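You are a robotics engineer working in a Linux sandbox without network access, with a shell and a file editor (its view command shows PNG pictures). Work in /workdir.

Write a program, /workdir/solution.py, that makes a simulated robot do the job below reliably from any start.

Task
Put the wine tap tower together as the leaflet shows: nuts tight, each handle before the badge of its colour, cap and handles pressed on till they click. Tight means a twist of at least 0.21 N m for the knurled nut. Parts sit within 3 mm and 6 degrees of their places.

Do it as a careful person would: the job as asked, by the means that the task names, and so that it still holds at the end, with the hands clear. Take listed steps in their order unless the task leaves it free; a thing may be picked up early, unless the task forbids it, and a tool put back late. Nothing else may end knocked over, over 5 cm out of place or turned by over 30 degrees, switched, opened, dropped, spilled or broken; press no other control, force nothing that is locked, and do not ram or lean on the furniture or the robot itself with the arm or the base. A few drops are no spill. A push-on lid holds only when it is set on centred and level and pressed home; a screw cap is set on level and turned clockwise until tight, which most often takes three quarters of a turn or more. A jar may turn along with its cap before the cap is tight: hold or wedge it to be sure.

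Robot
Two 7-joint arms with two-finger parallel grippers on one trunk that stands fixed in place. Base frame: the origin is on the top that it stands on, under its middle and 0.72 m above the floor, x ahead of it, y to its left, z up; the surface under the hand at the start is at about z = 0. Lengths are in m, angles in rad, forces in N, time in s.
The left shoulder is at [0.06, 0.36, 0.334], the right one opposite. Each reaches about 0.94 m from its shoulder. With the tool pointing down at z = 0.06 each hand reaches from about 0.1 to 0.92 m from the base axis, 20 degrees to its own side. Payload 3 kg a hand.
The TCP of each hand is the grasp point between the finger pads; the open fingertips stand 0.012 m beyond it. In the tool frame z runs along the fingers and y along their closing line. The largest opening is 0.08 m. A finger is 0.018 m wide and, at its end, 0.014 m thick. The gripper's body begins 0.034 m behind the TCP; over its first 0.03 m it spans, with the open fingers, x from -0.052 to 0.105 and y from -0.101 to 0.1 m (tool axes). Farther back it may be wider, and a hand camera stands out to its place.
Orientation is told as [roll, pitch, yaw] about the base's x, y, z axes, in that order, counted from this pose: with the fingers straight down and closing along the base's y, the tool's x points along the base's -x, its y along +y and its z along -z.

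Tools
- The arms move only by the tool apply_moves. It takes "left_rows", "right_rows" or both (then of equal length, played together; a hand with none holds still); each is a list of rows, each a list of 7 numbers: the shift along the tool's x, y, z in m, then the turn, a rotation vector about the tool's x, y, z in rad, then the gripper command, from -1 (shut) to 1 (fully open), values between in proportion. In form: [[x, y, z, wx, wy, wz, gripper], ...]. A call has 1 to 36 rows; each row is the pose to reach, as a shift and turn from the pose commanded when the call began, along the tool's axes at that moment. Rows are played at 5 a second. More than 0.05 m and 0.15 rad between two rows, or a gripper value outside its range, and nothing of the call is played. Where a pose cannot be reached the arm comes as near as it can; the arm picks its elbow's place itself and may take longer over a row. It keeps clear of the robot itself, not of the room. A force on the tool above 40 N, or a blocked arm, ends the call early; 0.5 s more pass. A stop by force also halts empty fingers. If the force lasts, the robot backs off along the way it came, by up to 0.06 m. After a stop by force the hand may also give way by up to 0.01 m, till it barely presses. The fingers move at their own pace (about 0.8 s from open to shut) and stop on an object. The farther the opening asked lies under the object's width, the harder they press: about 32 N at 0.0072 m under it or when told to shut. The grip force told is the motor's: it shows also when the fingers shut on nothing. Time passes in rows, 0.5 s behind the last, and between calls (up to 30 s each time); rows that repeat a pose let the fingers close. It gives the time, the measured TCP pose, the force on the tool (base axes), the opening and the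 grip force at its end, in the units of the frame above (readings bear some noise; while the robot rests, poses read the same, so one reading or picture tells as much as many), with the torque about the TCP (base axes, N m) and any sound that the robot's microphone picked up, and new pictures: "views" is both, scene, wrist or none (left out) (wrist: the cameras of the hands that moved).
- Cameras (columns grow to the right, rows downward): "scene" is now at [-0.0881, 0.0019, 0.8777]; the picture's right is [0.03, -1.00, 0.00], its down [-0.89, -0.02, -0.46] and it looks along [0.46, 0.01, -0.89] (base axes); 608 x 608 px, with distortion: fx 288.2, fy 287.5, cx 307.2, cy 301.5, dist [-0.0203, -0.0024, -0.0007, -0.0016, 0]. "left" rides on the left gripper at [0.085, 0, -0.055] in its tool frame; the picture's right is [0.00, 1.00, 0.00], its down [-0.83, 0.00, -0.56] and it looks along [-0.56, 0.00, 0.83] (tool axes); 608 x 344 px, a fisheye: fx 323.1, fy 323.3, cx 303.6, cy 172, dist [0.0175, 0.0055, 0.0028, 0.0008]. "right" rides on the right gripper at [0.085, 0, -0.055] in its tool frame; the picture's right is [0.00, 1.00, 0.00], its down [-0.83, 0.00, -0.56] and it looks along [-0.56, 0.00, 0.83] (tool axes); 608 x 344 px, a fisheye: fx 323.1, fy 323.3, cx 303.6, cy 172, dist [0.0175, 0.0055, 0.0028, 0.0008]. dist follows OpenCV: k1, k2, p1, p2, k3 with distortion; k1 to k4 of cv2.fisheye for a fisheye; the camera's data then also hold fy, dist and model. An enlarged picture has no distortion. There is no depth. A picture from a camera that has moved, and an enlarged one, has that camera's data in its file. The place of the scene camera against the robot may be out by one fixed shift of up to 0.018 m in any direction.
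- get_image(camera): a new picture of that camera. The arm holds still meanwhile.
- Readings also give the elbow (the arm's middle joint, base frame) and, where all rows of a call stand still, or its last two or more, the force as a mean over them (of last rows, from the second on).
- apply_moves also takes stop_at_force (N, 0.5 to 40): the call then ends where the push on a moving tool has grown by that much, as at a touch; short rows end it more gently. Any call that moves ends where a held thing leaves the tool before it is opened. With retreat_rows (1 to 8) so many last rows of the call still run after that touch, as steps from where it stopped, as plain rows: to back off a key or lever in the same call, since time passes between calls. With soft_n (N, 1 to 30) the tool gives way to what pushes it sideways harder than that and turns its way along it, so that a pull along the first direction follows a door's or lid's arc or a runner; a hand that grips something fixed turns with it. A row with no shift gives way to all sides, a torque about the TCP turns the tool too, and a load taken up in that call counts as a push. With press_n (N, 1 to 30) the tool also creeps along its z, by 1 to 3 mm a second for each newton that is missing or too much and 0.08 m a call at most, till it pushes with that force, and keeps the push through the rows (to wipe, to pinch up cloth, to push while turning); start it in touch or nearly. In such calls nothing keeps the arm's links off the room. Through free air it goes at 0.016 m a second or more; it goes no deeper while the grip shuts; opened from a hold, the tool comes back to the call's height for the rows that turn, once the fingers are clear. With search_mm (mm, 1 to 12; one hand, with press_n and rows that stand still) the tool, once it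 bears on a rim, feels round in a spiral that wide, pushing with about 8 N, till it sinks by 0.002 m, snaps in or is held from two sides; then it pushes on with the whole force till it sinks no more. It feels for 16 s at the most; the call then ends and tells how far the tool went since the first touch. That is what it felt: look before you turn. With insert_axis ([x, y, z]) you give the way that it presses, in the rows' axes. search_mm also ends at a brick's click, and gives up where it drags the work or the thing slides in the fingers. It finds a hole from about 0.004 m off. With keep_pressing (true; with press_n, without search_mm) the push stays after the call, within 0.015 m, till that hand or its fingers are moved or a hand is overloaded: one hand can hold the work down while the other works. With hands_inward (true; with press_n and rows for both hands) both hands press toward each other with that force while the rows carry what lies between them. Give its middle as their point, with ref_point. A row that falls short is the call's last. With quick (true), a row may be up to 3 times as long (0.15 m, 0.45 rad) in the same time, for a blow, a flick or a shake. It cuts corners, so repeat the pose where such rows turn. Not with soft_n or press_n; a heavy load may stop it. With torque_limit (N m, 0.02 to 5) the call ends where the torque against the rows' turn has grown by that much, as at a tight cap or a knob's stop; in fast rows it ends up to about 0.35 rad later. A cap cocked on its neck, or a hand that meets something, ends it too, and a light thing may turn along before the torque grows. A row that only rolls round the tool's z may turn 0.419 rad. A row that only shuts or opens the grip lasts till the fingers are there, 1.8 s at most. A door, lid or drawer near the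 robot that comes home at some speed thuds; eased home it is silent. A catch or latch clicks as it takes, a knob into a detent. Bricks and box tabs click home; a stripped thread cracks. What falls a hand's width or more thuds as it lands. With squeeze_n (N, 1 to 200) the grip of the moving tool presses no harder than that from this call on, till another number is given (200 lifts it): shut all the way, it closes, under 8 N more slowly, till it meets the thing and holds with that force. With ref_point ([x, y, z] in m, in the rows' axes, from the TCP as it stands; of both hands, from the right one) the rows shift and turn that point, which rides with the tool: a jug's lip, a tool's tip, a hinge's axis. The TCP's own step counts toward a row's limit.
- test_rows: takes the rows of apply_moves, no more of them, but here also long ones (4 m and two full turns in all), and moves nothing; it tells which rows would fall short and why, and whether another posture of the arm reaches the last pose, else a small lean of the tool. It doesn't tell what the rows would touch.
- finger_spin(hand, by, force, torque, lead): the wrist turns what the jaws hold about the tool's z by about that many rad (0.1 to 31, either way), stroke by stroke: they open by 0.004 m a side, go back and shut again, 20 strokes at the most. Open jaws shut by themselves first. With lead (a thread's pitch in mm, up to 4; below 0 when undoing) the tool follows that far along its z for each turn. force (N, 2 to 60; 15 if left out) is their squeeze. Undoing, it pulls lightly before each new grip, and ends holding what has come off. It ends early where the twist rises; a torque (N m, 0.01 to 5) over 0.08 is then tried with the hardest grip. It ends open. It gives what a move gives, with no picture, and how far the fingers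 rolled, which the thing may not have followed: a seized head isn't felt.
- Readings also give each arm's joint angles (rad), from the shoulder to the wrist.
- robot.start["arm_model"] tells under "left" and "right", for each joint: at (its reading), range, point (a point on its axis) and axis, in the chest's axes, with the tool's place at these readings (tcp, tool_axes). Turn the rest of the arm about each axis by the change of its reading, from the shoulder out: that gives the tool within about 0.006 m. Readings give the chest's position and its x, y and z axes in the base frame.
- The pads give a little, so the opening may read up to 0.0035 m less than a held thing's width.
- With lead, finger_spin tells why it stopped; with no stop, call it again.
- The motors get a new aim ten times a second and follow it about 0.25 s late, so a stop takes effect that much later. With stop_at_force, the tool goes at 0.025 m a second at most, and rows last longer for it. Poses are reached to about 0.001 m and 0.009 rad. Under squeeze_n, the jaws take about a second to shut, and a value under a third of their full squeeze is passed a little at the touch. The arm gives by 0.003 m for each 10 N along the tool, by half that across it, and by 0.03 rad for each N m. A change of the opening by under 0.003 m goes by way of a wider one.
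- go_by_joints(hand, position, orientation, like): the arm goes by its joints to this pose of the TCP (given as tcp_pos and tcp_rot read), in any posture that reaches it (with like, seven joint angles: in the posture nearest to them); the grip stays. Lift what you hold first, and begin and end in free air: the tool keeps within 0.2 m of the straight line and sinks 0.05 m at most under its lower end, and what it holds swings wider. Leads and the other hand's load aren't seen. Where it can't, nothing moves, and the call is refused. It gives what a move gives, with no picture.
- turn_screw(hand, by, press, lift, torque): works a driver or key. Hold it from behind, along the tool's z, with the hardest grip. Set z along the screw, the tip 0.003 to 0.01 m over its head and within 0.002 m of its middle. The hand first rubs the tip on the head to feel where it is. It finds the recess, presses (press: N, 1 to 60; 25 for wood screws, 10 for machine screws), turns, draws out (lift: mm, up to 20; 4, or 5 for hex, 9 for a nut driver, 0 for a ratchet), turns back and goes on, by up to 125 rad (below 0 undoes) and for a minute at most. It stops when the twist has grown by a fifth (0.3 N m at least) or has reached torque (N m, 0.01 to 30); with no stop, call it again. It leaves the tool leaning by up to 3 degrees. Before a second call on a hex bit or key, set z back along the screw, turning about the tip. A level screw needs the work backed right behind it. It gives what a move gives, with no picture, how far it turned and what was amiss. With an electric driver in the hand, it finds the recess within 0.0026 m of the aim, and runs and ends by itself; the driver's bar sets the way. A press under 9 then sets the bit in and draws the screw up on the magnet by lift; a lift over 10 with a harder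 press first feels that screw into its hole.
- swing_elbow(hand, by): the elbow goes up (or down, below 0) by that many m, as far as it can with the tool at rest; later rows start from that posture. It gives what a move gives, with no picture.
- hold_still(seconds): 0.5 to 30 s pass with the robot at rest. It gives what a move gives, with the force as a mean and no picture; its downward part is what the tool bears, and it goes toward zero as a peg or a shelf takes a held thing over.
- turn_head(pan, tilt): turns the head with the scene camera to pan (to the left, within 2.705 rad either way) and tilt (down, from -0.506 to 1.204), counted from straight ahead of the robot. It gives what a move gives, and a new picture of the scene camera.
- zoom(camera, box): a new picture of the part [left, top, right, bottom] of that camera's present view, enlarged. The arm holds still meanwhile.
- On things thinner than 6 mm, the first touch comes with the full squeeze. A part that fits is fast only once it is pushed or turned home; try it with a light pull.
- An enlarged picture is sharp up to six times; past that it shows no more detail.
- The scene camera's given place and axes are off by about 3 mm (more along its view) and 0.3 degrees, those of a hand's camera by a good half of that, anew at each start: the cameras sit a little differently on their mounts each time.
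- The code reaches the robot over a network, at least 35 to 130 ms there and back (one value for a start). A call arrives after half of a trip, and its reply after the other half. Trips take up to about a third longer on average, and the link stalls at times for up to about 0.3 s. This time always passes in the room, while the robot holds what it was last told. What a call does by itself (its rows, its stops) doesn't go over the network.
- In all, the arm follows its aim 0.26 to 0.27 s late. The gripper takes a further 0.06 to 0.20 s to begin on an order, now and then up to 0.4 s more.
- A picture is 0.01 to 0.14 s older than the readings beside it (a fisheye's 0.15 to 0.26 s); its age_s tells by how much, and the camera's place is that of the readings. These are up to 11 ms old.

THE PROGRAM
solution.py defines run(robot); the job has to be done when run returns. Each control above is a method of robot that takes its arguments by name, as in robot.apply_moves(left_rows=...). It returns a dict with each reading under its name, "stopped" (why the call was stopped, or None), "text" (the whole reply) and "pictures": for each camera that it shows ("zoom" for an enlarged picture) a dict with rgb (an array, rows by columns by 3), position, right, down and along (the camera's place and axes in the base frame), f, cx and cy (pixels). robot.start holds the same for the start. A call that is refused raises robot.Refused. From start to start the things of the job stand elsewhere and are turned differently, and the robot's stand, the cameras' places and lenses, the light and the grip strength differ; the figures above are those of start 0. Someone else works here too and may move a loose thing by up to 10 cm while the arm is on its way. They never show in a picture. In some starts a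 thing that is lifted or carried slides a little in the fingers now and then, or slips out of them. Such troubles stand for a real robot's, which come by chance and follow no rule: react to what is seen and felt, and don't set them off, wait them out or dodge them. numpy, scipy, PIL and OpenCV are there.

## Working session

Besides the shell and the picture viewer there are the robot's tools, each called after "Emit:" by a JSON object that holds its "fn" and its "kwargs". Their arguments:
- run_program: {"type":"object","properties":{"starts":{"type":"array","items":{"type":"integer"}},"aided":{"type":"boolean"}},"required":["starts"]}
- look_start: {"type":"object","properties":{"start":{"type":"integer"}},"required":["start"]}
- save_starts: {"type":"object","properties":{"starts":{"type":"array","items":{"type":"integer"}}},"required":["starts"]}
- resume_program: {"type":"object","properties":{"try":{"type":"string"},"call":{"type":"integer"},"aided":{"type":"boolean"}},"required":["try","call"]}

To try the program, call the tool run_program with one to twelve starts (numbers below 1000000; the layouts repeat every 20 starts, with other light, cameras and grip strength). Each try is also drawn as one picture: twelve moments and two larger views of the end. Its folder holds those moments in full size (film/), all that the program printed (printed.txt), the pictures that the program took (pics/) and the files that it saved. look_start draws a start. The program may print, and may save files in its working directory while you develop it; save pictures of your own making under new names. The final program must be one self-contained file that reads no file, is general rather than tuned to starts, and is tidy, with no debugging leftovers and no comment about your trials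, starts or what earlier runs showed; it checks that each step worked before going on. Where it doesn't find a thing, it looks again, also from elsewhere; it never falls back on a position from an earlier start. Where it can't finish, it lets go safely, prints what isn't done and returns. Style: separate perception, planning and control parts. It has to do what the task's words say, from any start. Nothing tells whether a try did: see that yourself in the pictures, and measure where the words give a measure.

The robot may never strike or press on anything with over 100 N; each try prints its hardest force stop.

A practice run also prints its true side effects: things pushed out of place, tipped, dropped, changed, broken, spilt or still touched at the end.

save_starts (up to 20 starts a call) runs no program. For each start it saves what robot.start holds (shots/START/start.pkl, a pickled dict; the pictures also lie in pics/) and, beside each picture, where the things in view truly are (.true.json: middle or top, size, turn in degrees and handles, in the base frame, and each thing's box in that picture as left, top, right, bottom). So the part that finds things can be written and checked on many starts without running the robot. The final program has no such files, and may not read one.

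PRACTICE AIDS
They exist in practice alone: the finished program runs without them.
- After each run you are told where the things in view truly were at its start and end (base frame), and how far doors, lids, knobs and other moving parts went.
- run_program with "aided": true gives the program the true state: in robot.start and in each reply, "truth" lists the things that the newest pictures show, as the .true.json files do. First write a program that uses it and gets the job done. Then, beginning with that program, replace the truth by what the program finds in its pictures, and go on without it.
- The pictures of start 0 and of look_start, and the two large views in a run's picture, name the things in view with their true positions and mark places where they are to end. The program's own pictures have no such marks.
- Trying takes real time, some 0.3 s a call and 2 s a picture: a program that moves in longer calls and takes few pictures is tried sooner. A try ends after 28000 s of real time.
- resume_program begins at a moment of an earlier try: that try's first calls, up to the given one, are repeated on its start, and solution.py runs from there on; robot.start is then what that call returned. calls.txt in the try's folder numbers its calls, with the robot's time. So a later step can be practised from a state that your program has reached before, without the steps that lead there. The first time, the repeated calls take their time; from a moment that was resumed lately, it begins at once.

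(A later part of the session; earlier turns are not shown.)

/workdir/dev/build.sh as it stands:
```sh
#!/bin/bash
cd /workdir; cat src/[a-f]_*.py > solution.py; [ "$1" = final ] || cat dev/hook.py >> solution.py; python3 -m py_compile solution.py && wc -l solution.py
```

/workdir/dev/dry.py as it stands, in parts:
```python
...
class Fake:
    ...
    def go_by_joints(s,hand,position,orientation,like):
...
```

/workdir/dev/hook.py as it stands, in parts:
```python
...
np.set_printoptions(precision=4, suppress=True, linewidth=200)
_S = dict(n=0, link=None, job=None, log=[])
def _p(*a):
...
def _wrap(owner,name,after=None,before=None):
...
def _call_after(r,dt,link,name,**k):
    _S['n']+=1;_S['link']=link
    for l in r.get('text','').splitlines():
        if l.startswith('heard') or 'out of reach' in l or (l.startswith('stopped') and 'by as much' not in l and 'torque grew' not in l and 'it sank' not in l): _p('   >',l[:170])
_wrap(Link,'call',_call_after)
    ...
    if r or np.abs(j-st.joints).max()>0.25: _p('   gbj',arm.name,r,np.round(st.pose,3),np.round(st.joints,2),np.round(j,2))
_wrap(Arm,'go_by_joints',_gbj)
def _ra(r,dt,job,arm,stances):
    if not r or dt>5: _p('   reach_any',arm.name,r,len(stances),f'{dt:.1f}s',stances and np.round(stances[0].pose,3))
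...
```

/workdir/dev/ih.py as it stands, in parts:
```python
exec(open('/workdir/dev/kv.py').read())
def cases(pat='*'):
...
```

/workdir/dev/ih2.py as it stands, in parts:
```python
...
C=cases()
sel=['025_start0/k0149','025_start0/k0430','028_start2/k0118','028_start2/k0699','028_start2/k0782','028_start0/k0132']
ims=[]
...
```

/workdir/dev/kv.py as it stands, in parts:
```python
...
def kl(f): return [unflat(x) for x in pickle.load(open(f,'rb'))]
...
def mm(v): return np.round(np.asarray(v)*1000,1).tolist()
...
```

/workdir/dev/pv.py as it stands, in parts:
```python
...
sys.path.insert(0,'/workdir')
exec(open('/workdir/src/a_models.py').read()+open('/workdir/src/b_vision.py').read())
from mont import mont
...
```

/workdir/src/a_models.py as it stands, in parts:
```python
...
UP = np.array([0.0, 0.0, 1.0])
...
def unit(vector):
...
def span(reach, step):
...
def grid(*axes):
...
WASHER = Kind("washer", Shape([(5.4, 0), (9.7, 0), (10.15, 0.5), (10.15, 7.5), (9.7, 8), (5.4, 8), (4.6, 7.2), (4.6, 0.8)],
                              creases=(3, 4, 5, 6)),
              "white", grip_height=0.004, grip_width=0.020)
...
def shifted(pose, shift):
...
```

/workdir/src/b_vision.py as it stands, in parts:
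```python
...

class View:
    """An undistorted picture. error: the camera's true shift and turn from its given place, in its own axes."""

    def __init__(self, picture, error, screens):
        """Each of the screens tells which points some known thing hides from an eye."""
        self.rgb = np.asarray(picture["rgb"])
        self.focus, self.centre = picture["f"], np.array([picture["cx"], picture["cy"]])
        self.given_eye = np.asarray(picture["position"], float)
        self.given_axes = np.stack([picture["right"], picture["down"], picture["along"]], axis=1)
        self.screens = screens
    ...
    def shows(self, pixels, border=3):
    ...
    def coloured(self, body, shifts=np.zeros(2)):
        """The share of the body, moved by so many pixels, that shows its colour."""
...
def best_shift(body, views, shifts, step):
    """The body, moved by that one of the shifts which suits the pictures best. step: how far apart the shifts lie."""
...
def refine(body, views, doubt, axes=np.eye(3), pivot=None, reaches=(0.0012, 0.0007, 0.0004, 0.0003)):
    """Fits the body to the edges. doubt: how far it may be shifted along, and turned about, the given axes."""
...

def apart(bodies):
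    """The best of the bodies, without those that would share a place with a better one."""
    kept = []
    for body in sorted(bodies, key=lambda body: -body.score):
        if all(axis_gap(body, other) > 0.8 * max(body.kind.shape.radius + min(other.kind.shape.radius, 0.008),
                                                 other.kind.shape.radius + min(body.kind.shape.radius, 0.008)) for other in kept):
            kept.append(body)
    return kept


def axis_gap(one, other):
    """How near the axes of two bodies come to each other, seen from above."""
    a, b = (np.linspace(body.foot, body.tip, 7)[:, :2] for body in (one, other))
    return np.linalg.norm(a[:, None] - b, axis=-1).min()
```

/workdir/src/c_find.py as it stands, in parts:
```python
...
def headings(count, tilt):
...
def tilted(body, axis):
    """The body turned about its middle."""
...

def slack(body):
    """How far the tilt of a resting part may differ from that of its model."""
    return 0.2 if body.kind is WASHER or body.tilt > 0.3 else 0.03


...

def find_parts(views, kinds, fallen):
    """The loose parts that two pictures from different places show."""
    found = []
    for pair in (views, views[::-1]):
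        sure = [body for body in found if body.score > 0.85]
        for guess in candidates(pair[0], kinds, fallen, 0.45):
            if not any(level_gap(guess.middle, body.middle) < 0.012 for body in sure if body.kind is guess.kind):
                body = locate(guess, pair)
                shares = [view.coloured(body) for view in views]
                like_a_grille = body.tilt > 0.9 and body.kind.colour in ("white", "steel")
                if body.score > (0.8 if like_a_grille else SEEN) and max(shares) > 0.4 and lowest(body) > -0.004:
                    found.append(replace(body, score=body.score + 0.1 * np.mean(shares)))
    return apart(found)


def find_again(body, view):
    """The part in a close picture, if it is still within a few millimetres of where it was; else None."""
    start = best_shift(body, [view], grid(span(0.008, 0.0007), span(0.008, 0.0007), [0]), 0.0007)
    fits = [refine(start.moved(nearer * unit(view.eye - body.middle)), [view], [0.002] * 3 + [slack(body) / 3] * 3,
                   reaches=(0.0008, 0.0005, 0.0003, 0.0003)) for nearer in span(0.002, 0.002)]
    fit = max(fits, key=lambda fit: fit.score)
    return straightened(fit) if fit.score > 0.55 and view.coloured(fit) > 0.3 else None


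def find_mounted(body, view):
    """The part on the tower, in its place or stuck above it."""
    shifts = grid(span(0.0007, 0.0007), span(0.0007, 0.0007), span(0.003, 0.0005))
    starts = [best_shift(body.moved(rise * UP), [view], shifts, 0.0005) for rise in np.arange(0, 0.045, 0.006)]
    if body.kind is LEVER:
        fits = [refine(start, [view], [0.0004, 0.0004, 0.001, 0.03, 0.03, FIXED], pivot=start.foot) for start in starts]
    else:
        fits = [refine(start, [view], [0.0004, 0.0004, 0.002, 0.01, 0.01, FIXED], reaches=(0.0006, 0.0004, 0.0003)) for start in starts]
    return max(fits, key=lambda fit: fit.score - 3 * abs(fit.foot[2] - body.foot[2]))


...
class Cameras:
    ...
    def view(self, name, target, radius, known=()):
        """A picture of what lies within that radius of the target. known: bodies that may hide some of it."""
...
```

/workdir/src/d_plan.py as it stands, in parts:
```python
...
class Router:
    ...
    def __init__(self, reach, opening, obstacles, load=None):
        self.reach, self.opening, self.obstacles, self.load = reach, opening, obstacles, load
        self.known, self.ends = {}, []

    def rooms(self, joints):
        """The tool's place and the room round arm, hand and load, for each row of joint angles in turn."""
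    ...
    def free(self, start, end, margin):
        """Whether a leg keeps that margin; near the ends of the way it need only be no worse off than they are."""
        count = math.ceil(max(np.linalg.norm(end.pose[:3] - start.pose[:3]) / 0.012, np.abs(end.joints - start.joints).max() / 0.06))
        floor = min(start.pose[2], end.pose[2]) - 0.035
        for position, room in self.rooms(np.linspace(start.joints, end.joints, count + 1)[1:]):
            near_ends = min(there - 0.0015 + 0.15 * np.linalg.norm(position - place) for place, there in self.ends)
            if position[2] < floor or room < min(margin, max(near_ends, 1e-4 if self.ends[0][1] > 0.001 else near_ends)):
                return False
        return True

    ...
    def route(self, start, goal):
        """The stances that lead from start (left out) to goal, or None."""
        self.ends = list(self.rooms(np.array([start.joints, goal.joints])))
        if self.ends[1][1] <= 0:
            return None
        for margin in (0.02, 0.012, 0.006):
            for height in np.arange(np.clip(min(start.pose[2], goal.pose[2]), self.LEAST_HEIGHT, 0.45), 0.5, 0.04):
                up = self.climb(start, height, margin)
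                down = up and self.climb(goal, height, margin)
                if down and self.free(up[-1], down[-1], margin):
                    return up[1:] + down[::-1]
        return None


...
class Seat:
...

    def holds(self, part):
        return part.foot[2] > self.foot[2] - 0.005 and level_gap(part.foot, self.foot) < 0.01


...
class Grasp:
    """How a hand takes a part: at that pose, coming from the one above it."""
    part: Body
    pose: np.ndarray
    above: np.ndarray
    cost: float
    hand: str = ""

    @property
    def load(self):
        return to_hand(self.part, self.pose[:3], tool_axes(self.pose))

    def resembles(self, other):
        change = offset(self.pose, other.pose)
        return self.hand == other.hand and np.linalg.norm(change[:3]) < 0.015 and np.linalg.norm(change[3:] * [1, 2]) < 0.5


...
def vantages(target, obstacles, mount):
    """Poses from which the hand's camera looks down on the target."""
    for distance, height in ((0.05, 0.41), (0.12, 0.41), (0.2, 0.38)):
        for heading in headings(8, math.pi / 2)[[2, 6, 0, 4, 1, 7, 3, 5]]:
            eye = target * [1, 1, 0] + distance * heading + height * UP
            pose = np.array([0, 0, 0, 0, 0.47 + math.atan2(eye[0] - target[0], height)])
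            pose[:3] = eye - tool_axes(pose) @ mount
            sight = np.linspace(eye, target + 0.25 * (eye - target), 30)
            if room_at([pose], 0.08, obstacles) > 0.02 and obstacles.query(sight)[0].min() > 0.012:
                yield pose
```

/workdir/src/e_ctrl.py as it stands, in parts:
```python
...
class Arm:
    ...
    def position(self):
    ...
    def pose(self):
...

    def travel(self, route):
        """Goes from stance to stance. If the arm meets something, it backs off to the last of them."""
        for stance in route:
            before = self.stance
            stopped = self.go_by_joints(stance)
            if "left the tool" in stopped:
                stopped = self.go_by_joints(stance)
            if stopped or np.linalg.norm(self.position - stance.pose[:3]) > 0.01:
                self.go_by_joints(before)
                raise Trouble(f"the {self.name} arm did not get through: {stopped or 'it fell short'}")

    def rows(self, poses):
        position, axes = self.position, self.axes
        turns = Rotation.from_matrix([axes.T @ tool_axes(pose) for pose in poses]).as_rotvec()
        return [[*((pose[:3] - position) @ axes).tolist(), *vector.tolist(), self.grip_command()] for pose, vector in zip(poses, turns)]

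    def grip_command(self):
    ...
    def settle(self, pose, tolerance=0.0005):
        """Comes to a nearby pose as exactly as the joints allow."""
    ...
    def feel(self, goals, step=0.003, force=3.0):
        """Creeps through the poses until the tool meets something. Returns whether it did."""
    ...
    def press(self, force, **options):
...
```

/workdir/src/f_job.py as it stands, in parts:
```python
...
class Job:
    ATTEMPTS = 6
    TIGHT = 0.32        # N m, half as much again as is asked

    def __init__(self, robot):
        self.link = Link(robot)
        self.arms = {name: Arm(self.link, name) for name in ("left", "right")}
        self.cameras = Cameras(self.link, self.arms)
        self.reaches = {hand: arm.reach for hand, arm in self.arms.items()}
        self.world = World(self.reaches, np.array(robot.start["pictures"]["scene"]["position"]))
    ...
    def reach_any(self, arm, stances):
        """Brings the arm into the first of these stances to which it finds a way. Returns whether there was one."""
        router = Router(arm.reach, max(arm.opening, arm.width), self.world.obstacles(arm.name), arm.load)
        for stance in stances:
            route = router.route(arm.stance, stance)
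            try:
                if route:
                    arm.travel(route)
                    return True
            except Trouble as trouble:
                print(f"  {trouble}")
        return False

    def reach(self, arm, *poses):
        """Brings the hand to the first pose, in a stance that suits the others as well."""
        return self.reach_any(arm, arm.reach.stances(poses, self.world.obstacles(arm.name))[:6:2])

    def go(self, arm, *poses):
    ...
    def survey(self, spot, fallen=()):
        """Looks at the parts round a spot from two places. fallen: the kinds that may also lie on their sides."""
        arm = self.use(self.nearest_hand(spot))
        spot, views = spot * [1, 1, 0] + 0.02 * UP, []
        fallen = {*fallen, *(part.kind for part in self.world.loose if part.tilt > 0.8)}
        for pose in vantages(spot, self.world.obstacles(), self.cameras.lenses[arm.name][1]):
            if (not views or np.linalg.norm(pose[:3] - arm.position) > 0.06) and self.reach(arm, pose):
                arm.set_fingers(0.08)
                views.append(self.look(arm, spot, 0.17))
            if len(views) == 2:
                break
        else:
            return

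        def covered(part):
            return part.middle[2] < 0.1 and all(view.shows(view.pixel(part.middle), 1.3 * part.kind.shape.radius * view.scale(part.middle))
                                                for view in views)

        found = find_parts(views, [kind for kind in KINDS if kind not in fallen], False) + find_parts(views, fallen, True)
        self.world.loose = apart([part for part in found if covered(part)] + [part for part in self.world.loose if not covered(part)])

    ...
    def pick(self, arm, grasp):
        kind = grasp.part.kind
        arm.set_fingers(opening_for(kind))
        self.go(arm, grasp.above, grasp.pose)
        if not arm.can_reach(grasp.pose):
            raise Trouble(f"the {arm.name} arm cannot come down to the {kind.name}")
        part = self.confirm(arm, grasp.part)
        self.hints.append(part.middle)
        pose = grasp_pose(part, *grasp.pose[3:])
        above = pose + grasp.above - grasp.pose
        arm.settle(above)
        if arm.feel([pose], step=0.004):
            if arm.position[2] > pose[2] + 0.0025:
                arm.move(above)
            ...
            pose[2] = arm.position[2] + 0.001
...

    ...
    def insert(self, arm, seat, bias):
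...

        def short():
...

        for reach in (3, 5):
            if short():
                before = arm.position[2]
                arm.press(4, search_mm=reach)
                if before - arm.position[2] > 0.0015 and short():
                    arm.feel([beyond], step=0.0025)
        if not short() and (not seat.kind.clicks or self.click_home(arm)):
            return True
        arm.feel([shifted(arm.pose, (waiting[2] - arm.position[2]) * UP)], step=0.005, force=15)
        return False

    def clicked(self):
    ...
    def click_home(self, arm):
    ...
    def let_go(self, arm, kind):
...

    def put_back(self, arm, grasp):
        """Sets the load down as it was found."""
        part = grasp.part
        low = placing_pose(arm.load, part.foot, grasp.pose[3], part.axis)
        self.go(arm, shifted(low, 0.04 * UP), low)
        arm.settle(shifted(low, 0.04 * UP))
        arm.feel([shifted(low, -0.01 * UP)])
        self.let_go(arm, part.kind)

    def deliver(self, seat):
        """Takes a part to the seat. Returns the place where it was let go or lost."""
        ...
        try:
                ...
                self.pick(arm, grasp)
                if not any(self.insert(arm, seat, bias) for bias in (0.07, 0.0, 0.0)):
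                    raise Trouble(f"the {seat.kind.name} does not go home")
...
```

View /tmp/m.png

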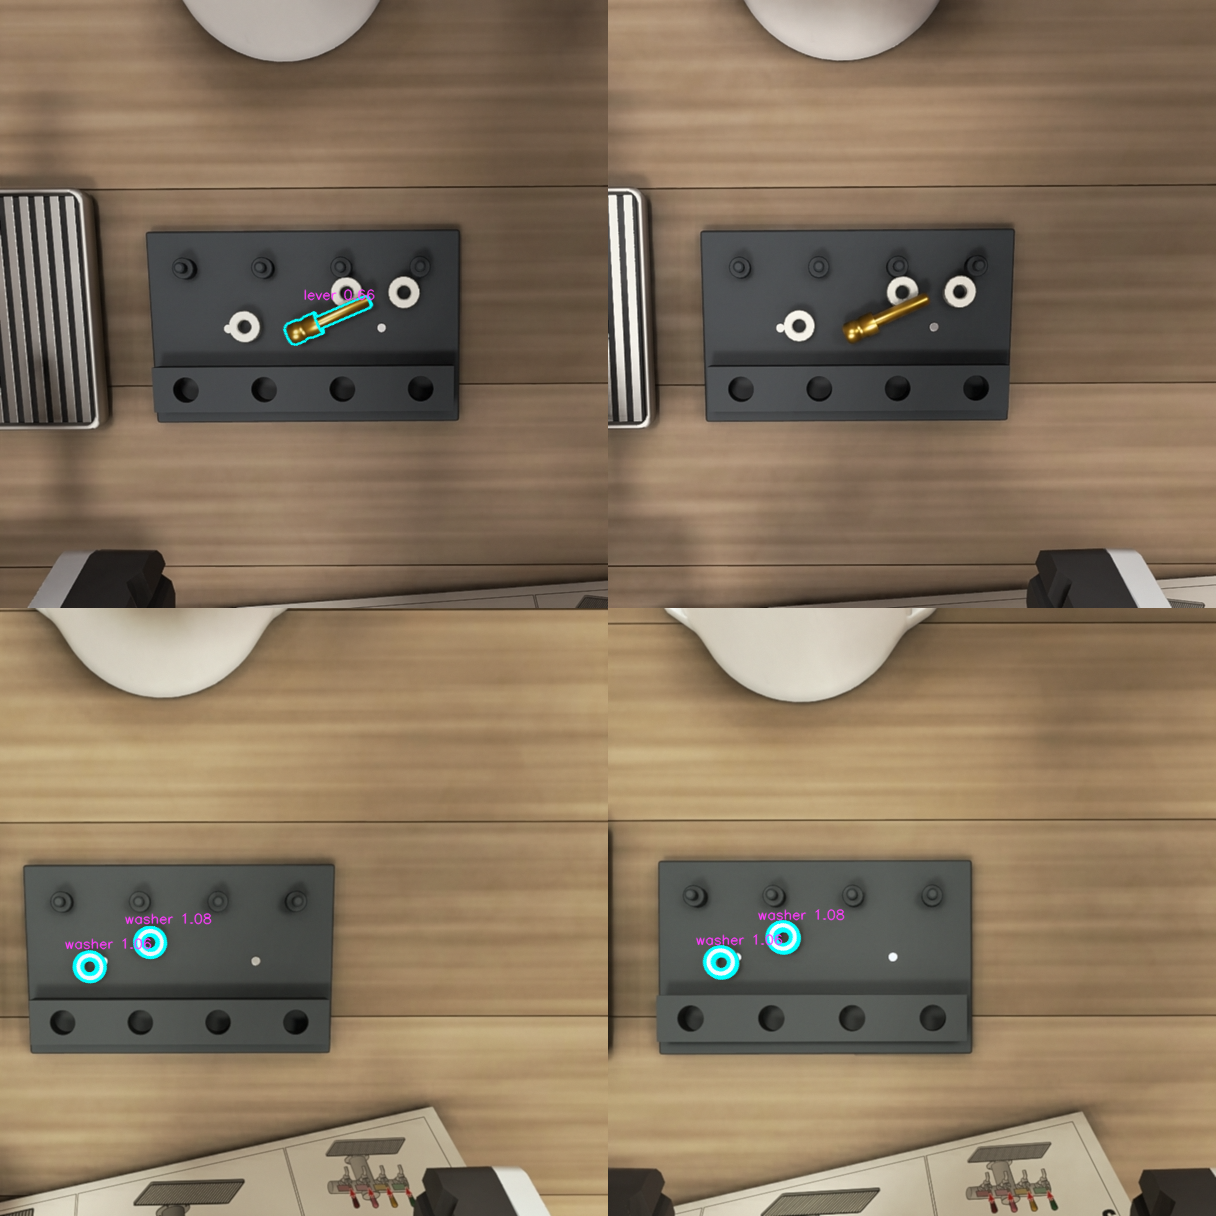

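```bash
cd /workdir && python3 - <<'E'
s=open('src/b_vision.py').read()
a=s.index("def apart(bodies):")
s=s[:a]+'''def apart(bodies):
    """The best of the bodies, without those that are only poorer sightings of the same things."""
    kept = []
    for body in sorted(bodies, key=lambda body: -body.score):
        if not any(same_thing(body, other) for other in kept):
            kept.append(body)
    return kept


def same_thing(one, other):
    a, b = (np.linspace(body.foot, body.tip, 7)[:, :2] for body in (one, other))
    gaps = np.linalg.norm(a[:, None] - b, axis=-1)
    if not any({one.kind.colour, other.kind.colour} <= shades for shades in LIKE_SHADES):
        return max(gaps.min(axis=0).max(), gaps.min(axis=1).max()) < 0.012
    small, large = sorted(body.kind.shape.radius for body in (one, other))
    return gaps.min() < 0.8 * (large + min(small, 0.008))


'''
s=s.replace('''class View:
    """An undistorted''','''LIKE_SHADES = ({"brass", "yellow"}, {"pink", "red"}, {"white", "steel"}, {"green"})


class View:
    """An undistorted''')
open('src/b_vision.py','w').write(s)
E
cat > dev/ws.py <<'E'
exec(open('/workdir/dev/kv.py').read())
out=[]
for f in sorted(glob.glob('/workdir/runs/02[5-9]*/k*_survey*.pkl')):
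    if 'start0/k0' in f and '028' in f and int(f.split('/k')[1][:4])>420: continue
    views,found,tr=kl(f)
    for b in found:
        if b.kind is not WASHER or not tr: continue
        t=min((t for t in tr if 'washer' in t['name']),key=lambda t:np.linalg.norm(b.middle-t['centre']))
        body=tilted(b,UP.copy())
        sight = views[0].eye - body.middle
        shifts = (grid(span(0.002, 0.001), span(0.002, 0.001), [0])[:, None] + np.arange(-0.012, 0.012, 0.0015)[:, None] * sight / sight[2]).reshape(-1, 3)
        def fit(st,sl): return refine(st,views,[0.003]*3+[sl]*3,reaches=(0.002,0.001,0.0005))
        flat=fit(best_shift(body,views,shifts,0.001),0.01)
        st=sorted((best_shift(tilted(body,a),views,shifts,0.001) for a in headings(8,0.5)),key=lambda s:-s.score)
        lean=max((fit(s,0.05) for s in st[:2]),key=lambda s:s.score)
        out.append((t['tilt'],flat.score,lean.score,lean.tilt,(flat.middle-t['centre'])[2]*1000,(lean.middle-t['centre'])[2]*1000))
o=np.array(out); fl=o[:,0]<10
print('flat',fl.sum(),'margin',np.percentile(o[fl,1]-o[fl,2],[0,5,50,100]),'zerr',np.percentile(o[fl,4],[0,5,50,95,100]),'lean tilt',np.percentile(o[fl,3],[0,50,100]))
print(o[~fl])
E
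OMP_NUM_THREADS=1 python3 dev/ws.py
```

```text
flat 92 margin [-0.0855 -0.0233  0.0184  0.09  ] zerr [-9.2875 -1.1804  0.5933  3.0521  7.9448] lean tilt [0.2507 0.3409 0.5243]
[[29.      0.922   0.9391  0.5189  1.4506  2.2283]
 [29.      0.928   0.9399  0.5     1.1274  1.4134]
 [28.      0.8768  0.9394  0.4559 -3.9846 -0.2639]
 [28.      0.9121  0.9555  0.4587 -1.8356  0.1584]
 [28.      0.911   0.9616  0.4583 -0.1949  1.7758]
 [28.      0.7958  0.9852  0.4927  2.1781  1.9204]
 [29.      0.9322  0.96    0.4689 -0.4643 -0.2679]
 [28.      0.8808  0.9383  0.4672 -4.903   0.6998]]
```

```bash
cd /workdir && python3 - <<'E'
s=open('src/c_find.py').read()
a=s.index("def slack(body):"); b=s.index("def find_parts(")
s=s[:a]+'''def poses_like(body):
    """The part as it is thought to rest; a washer may just as well lie flat or lean on something."""
    if body.kind is WASHER and body.tilt < 0.9:
        return [tilted(body, axis) for axis in (UP.copy(), body.axis, *headings(8, 0.5))]
    return [body]


def fit_resting(body, views, shifts, step, reaches):
    """The resting part, looked for round these shifts. Standing upright is taken to be a little likelier than leaning."""
    def merit(fit):
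        return fit.score + 0.015 * (fit.tilt < 0.1)

    starts = [best_shift(start, views, some, step) for start in poses_like(body) for some in shifts]
    fits = [refine(start, views, [0.003] * 3 + [0.15 if start.tilt > 0.9 else 0.05 if start.tilt > 0.1 else 0.01] * 3, reaches=reaches)
            for start in sorted(starts, key=merit)[-4:]]
    fit = max(fits, key=merit)
    if fit.kind is WASHER and fit.axis[2] < 0:
        fit = tilted(fit, -fit.axis)
    return tilted(fit, UP.copy()) if fit.tilt < 0.12 else fit


def locate(body, views):
    """Height and attitude of a part that the first of the pictures shows."""
    sight = views[0].eye - body.middle
    shifts = grid(span(0.002, 0.001), span(0.002, 0.001), [0])[:, None] + np.arange(-0.012, 0.024, 0.0015)[:, None] * sight / sight[2]
    fit = fit_resting(body, views, [shifts.reshape(-1, 3)], 0.001, (0.002, 0.001, 0.0005))
    return tilted(fit, UP.copy()) if fit.kind is WASHER and fit.tilt < 0.4 else fit


'''+s[b:]
a=s.index("def find_again("); b=s.index("def find_mounted(")
s=s[:a]+'''def find_again(body, view):
    """The part in a close picture, if it is still within a few millimetres of where it was; else None."""
    sight = unit(view.eye - body.middle)
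    for depth in (0.002, 0.01):
        moved = [best_shift(body.moved(nearer * sight), [view], grid(span(0.008, 0.0007), span(0.008, 0.0007), [0]), 0.0007)
                 for nearer in span(depth, 0.002)]
        fits = [fit_resting(start, [view], [grid(span(0.002, 0.0005), span(0.002, 0.0005), [0])], 0.0005, (0.0008, 0.0005, 0.0003, 0.0003))
                for start in sorted(moved, key=lambda start: -start.score)[:3]]
        fit = max(fits, key=lambda fit: fit.score)
        if fit.score > 0.8:
            break
    return fit if fit.score > 0.55 and view.coloured(fit) > 0.3 else None


'''+s[b:]
s=s.replace('''    starts = [best_shift(start, views, some, step) for start in poses_like(body) for some in shifts]''','''    starts = [best_shift(start, views, shifts, step) for start in poses_like(body)]''')
s=s.replace("[shifts.reshape(-1, 3)]","shifts.reshape(-1, 3)").replace("[grid(span(0.002, 0.0005), span(0.002, 0.0005), [0])]","grid(span(0.002, 0.0005), span(0.002, 0.0005), [0])")
open('src/c_find.py','w').write(s)
E
cat > dev/ag.py <<'E'
exec(open('/workdir/dev/kv.py').read())
R={};T=0;k=0
for f in sorted(glob.glob('/workdir/runs/0[23][0-9]*/k*_again.pkl'))[int(sys.argv[1])::2]:
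    b,v,r0,tr=kl(f)
    c=[t for t in tr or [] if b.kind.name.split()[-1] in t['name']]
    t=min(c,key=lambda t:np.linalg.norm(np.array(t['centre'])-b.middle)) if c else dict(centre=r0.middle if r0 else b.middle,tilt=0)
    for mode in (0,1):
        b1=b if not mode else tilted(b,UP.copy()).moved(np.array([0.001,-0.001,0.006]))
        if mode and b.kind is not WASHER: continue
        t0=time.process_time(); r=find_again(b1,v); T+=time.process_time()-t0;k+=1
        if r is None: print(f[14:-10],mode,'None',mm(b.middle-t['centre'])); continue
        e=r.middle-t['centre']; R.setdefault((b.kind.name.split()[-1],mode),[]).append([*e*1000,r.score])
        if np.linalg.norm(e)>0.002 or abs(math.degrees(r.tilt)-t['tilt'])>4: print(f[14:-10],mode,b.kind.name,mm(e),f'{math.degrees(r.tilt):.0f} {r.score:.2f}',t['tilt'],'old',r0 and mm(r0.middle-t['centre']))
for n,v in R.items(): v=np.array(v); print(n,len(v),np.round(v.mean(0),2),np.round(v.std(0),2),v[:,3].min().round(2))
print(T/k)
E
(OMP_NUM_THREADS=1 python3 dev/ag.py 0 > /tmp/a.txt & OMP_NUM_THREADS=1 python3 dev/ag.py 1 > /tmp/b.txt; wait); cat /tmp/a.txt /tmp/b.txt
```

```text
('cap', 0) 7 [ 0.04 -0.01 -0.13  0.9 ] [0.13 0.05 0.39 0.  ] 0.89
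('washer', 0) 19 [-0.25 -0.07  0.37  0.92] [0.28 0.54 0.48 0.05] 0.77
('washer', 1) 19 [-0.3  -0.09  0.5   0.92] [0.27 0.56 0.5  0.05] 0.77
('lever', 0) 23 [-0.43 -0.02 -0.47  0.9 ] [0.29 0.45 0.32 0.03] 0.84
('nut', 0) 7 [-0.14 -0.32 -0.47  0.76] [0.28 0.4  0.15 0.03] 0.73
('handle', 0) 2 [-0.07 -0.73 -0.25  0.89] [0.12 0.26 0.62 0.03] 0.85
0.80923982951948
026_start2/k0407 0 None [20.4, 58.2, 0.4]
026_start2/k0407 1 None [20.4, 58.2, 0.4]
026_start3/k0165 0 nut [1.5, 1.1, -1.0] 0 0.83 0 old [-0.0, 1.1, 0.1]
028_start7/k0361 0 None [-15.1, 83.5, 1.4]
028_start7/k0361 1 None [-15.1, 83.5, 1.4]
('cap', 0) 8 [-0.    0.    0.    0.89] [0.   0.   0.01 0.01] 0.86
('lever', 0) 21 [-0.41  0.07 -0.48  0.9 ] [0.36 0.43 0.36 0.03] 0.83
('nut', 0) 6 [-0.03  0.07 -0.53  0.78] [0.76 0.61 0.35 0.03] 0.72
('washer', 0) 19 [-0.3   0.03  0.43  0.92] [0.35 0.56 0.36 0.05] 0.82
('washer', 1) 19 [-0.35  0.02  0.54  0.92] [0.35 0.57 0.39 0.05] 0.82
('handle', 0) 2 [-0.38 -0.64  0.47  0.9 ] [0.3  0.14 0.16 0.04] 0.86
0.8312729706962028
```

```bash
cd /workdir && python3 - <<'E'
def sub(f,*pairs):
    s=open(f).read()
    for a,b in pairs:
        assert s.count(a)==1,(f,a,s.count(a))
        s=s.replace(a,b)
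    open(f,'w').write(s)
open('/workdir/dev/sub.py','w').write('''def sub(f,*pairs):
    f='/workdir/'+f; s=open(f).read()
    for a,b in pairs:
        assert s.count(a)==1,(f,a,s.count(a))
        s=s.replace(a,b)
    open(f,'w').write(s)
def cut(f,a,b,new):
    f='/workdir/'+f; s=open(f).read()
    i=s.index(a); j=s.index(b,i+1) if b else len(s)
    open(f,'w').write(s[:i]+new+s[j:])
''')
E
python3 - <<'E'
exec(open('/workdir/dev/sub.py').read())
cut('src/e_ctrl.py','    def travel(','    def rows(','''    def travel(self, route):
        """Goes from stance to stance. Returns the one that it could not get to, if any; it then stands in the one before."""
        for stance in route:
            before = self.stance
            try:
                stopped = self.go_by_joints(stance)
            except Trouble:
                return stance
            if "left the tool" in stopped:
                stopped = self.go_by_joints(stance)
            if stopped or np.linalg.norm(self.position - stance.pose[:3]) > 0.01:
                self.go_by_joints(before)
                return stance
        return None

''')
sub('src/d_plan.py',
('''        self.known, self.ends = {}, []
''','''        self.known, self.ends = {}, []
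        self.barred = []    # stances that the arm did not get to
'''),
('''        count = math.ceil(max(np.linalg.norm(end.pose''','''        if any(np.abs(end.joints - stance.joints).max() < 0.12 for stance in self.barred):
            return False
        count = math.ceil(max(np.linalg.norm(end.pose'''),
('''        if self.ends[1][1] <= 0:
''','''        if self.ends[1][1] <= 0 or goal in self.barred:
'''),
('''    hand: str = ""

''','''    hand: str = ""
    stance: Stance = None       # in which the arm stood above the part

'''),
('((0.05, 0.41), (0.12, 0.41), (0.2, 0.38))','((0.07, 0.41), (0.13, 0.41), (0.2, 0.38))'),
('''    def holds(self, part):''','''    def catches(self, part):
        """Whether the part is so far in, or on, that it stays there when it is let go."""
        return part.foot[2] + self.kind.bore < self.mouth[2] - 0.010

    def holds(self, part):'''))
cut('src/f_job.py','        for stance in stances:\n            route = router','    def reach(self','''        for stance in stances:
            while len(router.barred) < 12 and (route := router.route(arm.stance, stance)):
                barred = arm.travel(route)
                if barred is None:
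                    return True
                router.barred.append(barred)
        return False

''')
sub('src/f_job.py',
('ATTEMPTS = 6','ATTEMPTS = 8'),
('np.linalg.norm(pose[:3] - arm.position) > 0.06','np.linalg.norm(pose[:3] - arm.position) > 0.09'),
('''        arm.settle(above)
        if arm.feel([pose]''','''        arm.settle(above)
        grasp.pose, grasp.stance = pose, arm.stance
        if arm.feel([pose]'''),
('''        for reach in (3, 5):
            if short():
                before = arm.position[2]
                arm.press(4, search_mm=reach)
                if before - arm.position[2] > 0.0015 and short():
                    arm.feel([beyond], step=0.0025)
        if not short() and (not seat.kind.clicks or self.click_home(arm)):
            return True
''','''        for reach in (3, 5):
            if short():
                before = arm.position[2]
                arm.press(4, search_mm=reach)
                if before - arm.position[2] > 0.0015 and short():
                    arm.feel([beyond], step=0.0025)
            if not seat.kind.clicks and seat.catches(arm.carried):
                return True
        if seat.kind.clicks and (not short() or seat.catches(arm.carried)) and self.click_home(arm):
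            return True
'''),
('for bias in (0.07, 0.0, 0.0)','for bias in (0.3, 0.12, 0.0)'))
cut('src/f_job.py','    def put_back(','    def deliver(','''    def put_back(self, arm, grasp):
        """Sets the load down as it was found."""
        if not self.reach_any(arm, [grasp.stance]):
            self.go(arm, shifted(grasp.stance.pose, 0.03 * UP))
        arm.settle(grasp.stance.pose)
        arm.feel([shifted(grasp.pose, -0.004 * UP)])
        self.let_go(arm, grasp.part.kind)

''')
sub('dev/hook.py',("_wrap(Arm,'go_by_joints',_gbj)","""_wrap(Arm,'go_by_joints',_gbj)
_wrap(Arm,'travel',lambda r,dt,arm,route:r and _p('   barred',arm.name,np.round(r.pose,3),np.round(r.joints,2),'from',np.round(arm.pose,3),np.round(arm.stance.joints,2)))"""),
("    _S['n']+=1;_S['link']=link\n","    _S['n']+=1;_S['link']=link\n    if r.get('clock',0)>LIMIT: raise SystemExit\n"),
("_S = dict(","LIMIT=1800\n_S = dict("))
E
bash dev/build.sh; OMP_NUM_THREADS=1 timeout 300 python3 dev/dry.py 7 | cut -c1-100 | tail -22
```

```text
1905 solution.py
layout 7 17 26249
cap           right [ 0.4  -0.25] [0.  0.2] cost 1.13 strain 0.04 room 14 [0.23 0.1  0.07 2.72 0.1  
lever         left  [0.34 0.34] [0.  0.3] cost 0.97 strain 0.05 room 13 [ 0.24 -0.07 -0.19  2.88  0.
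washer        left  [0.27 0.34] [0.  0.6] cost 1.35 strain 0.22 room 7 [-0.76  0.04  0.81  2.91  0. 
nut           left  [ 0.24 -0.24] [0.2 0.2] cost 2.00 strain 0.05 room 5 [0.93 0.66 0.33 1.9  0.   0
     stroke 1.2 2.9 [ 0.58 -0.62  0.    2.85  0.    0.91  1.75]
lever         left  [0.34 0.4 ] [0.  0.3] cost 1.11 strain 0.07 room 15 [-0.54 -0.07  0.44  2.88  0.
lever         left  [0.34 0.45] [0.  0.2] cost 1.15 strain 0.16 room 21 [-0.34 -0.08  0.06  2.92 -0.
lever         right [0.34 0.29] [2.4 0.5] cost 2.66 strain 0.23 room 17 [ 0.94  1.02  0.52  1.2  -0.
washer        left  [0.3  0.36] [0.  0.5] cost 1.48 strain 0.00 room 4 [-0.02  0.08  0.02  2.86  0. 
washer        left  [0.31 0.31] [0.2 0.5] cost 1.58 strain 0.20 room 4 [-1.08  0.21  1.11  2.85 -0.1
washer        left  [0.28 0.43] [-0.4  0.6] cost 2.52 strain 0.19 room 2 [ 0.16  0.08 -0.31  2.89 -0
nut           left  [ 0.24 -0.29] [-0.2  0.1] cost 1.92 strain 0.07 room 8 [ 0.65  0.97  0.77  1.6  
     stroke 0.7 2.2 [ 0.77 -0.41  0.    2.69  0.    0.86  1.45]
nut           left  [ 0.27 -0.18] [ 0.  -0.3] cost 2.04 strain 0.17 room 6 [ 1.35  0.52 -0.12  2.14 
     stroke 0.8 1.6 [ 0.91 -0.21 -0.    2.49  0.    0.85  1.75]
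nut           left  [ 0.26 -0.35] [0.6 0.1] cost 2.84 strain 0.39 room 2 [ 0.98  0.95  0.39  1.39 -0
     stroke 0.7 2.9 [ 1.02  0.   -0.    2.26  0.    0.88  1.75]
green handle  right [ 0.32 -0.3 ] [0.8 0.3] cost 1.38 strain 0.28 room 11 [ 0.23 -0.2   0.06  2.95 -
yellow handle right [ 0.32 -0.19] [1.  0.1] cost 1.14 strain 0.22 room 12 [ 0.6  -0.15 -0.04  2.94 -
pink handle   right [ 0.33 -0.35] [0.  0.4] cost 1.25 strain 0.02 room 18 [ 0.13 -0.14 -0.1   2.88  
red handle    right [ 0.33 -0.24] [0.4 0.3] cost 1.04 strain 0.00 room 15 [ 0.44 -0.14 -0.03  2.87  
```

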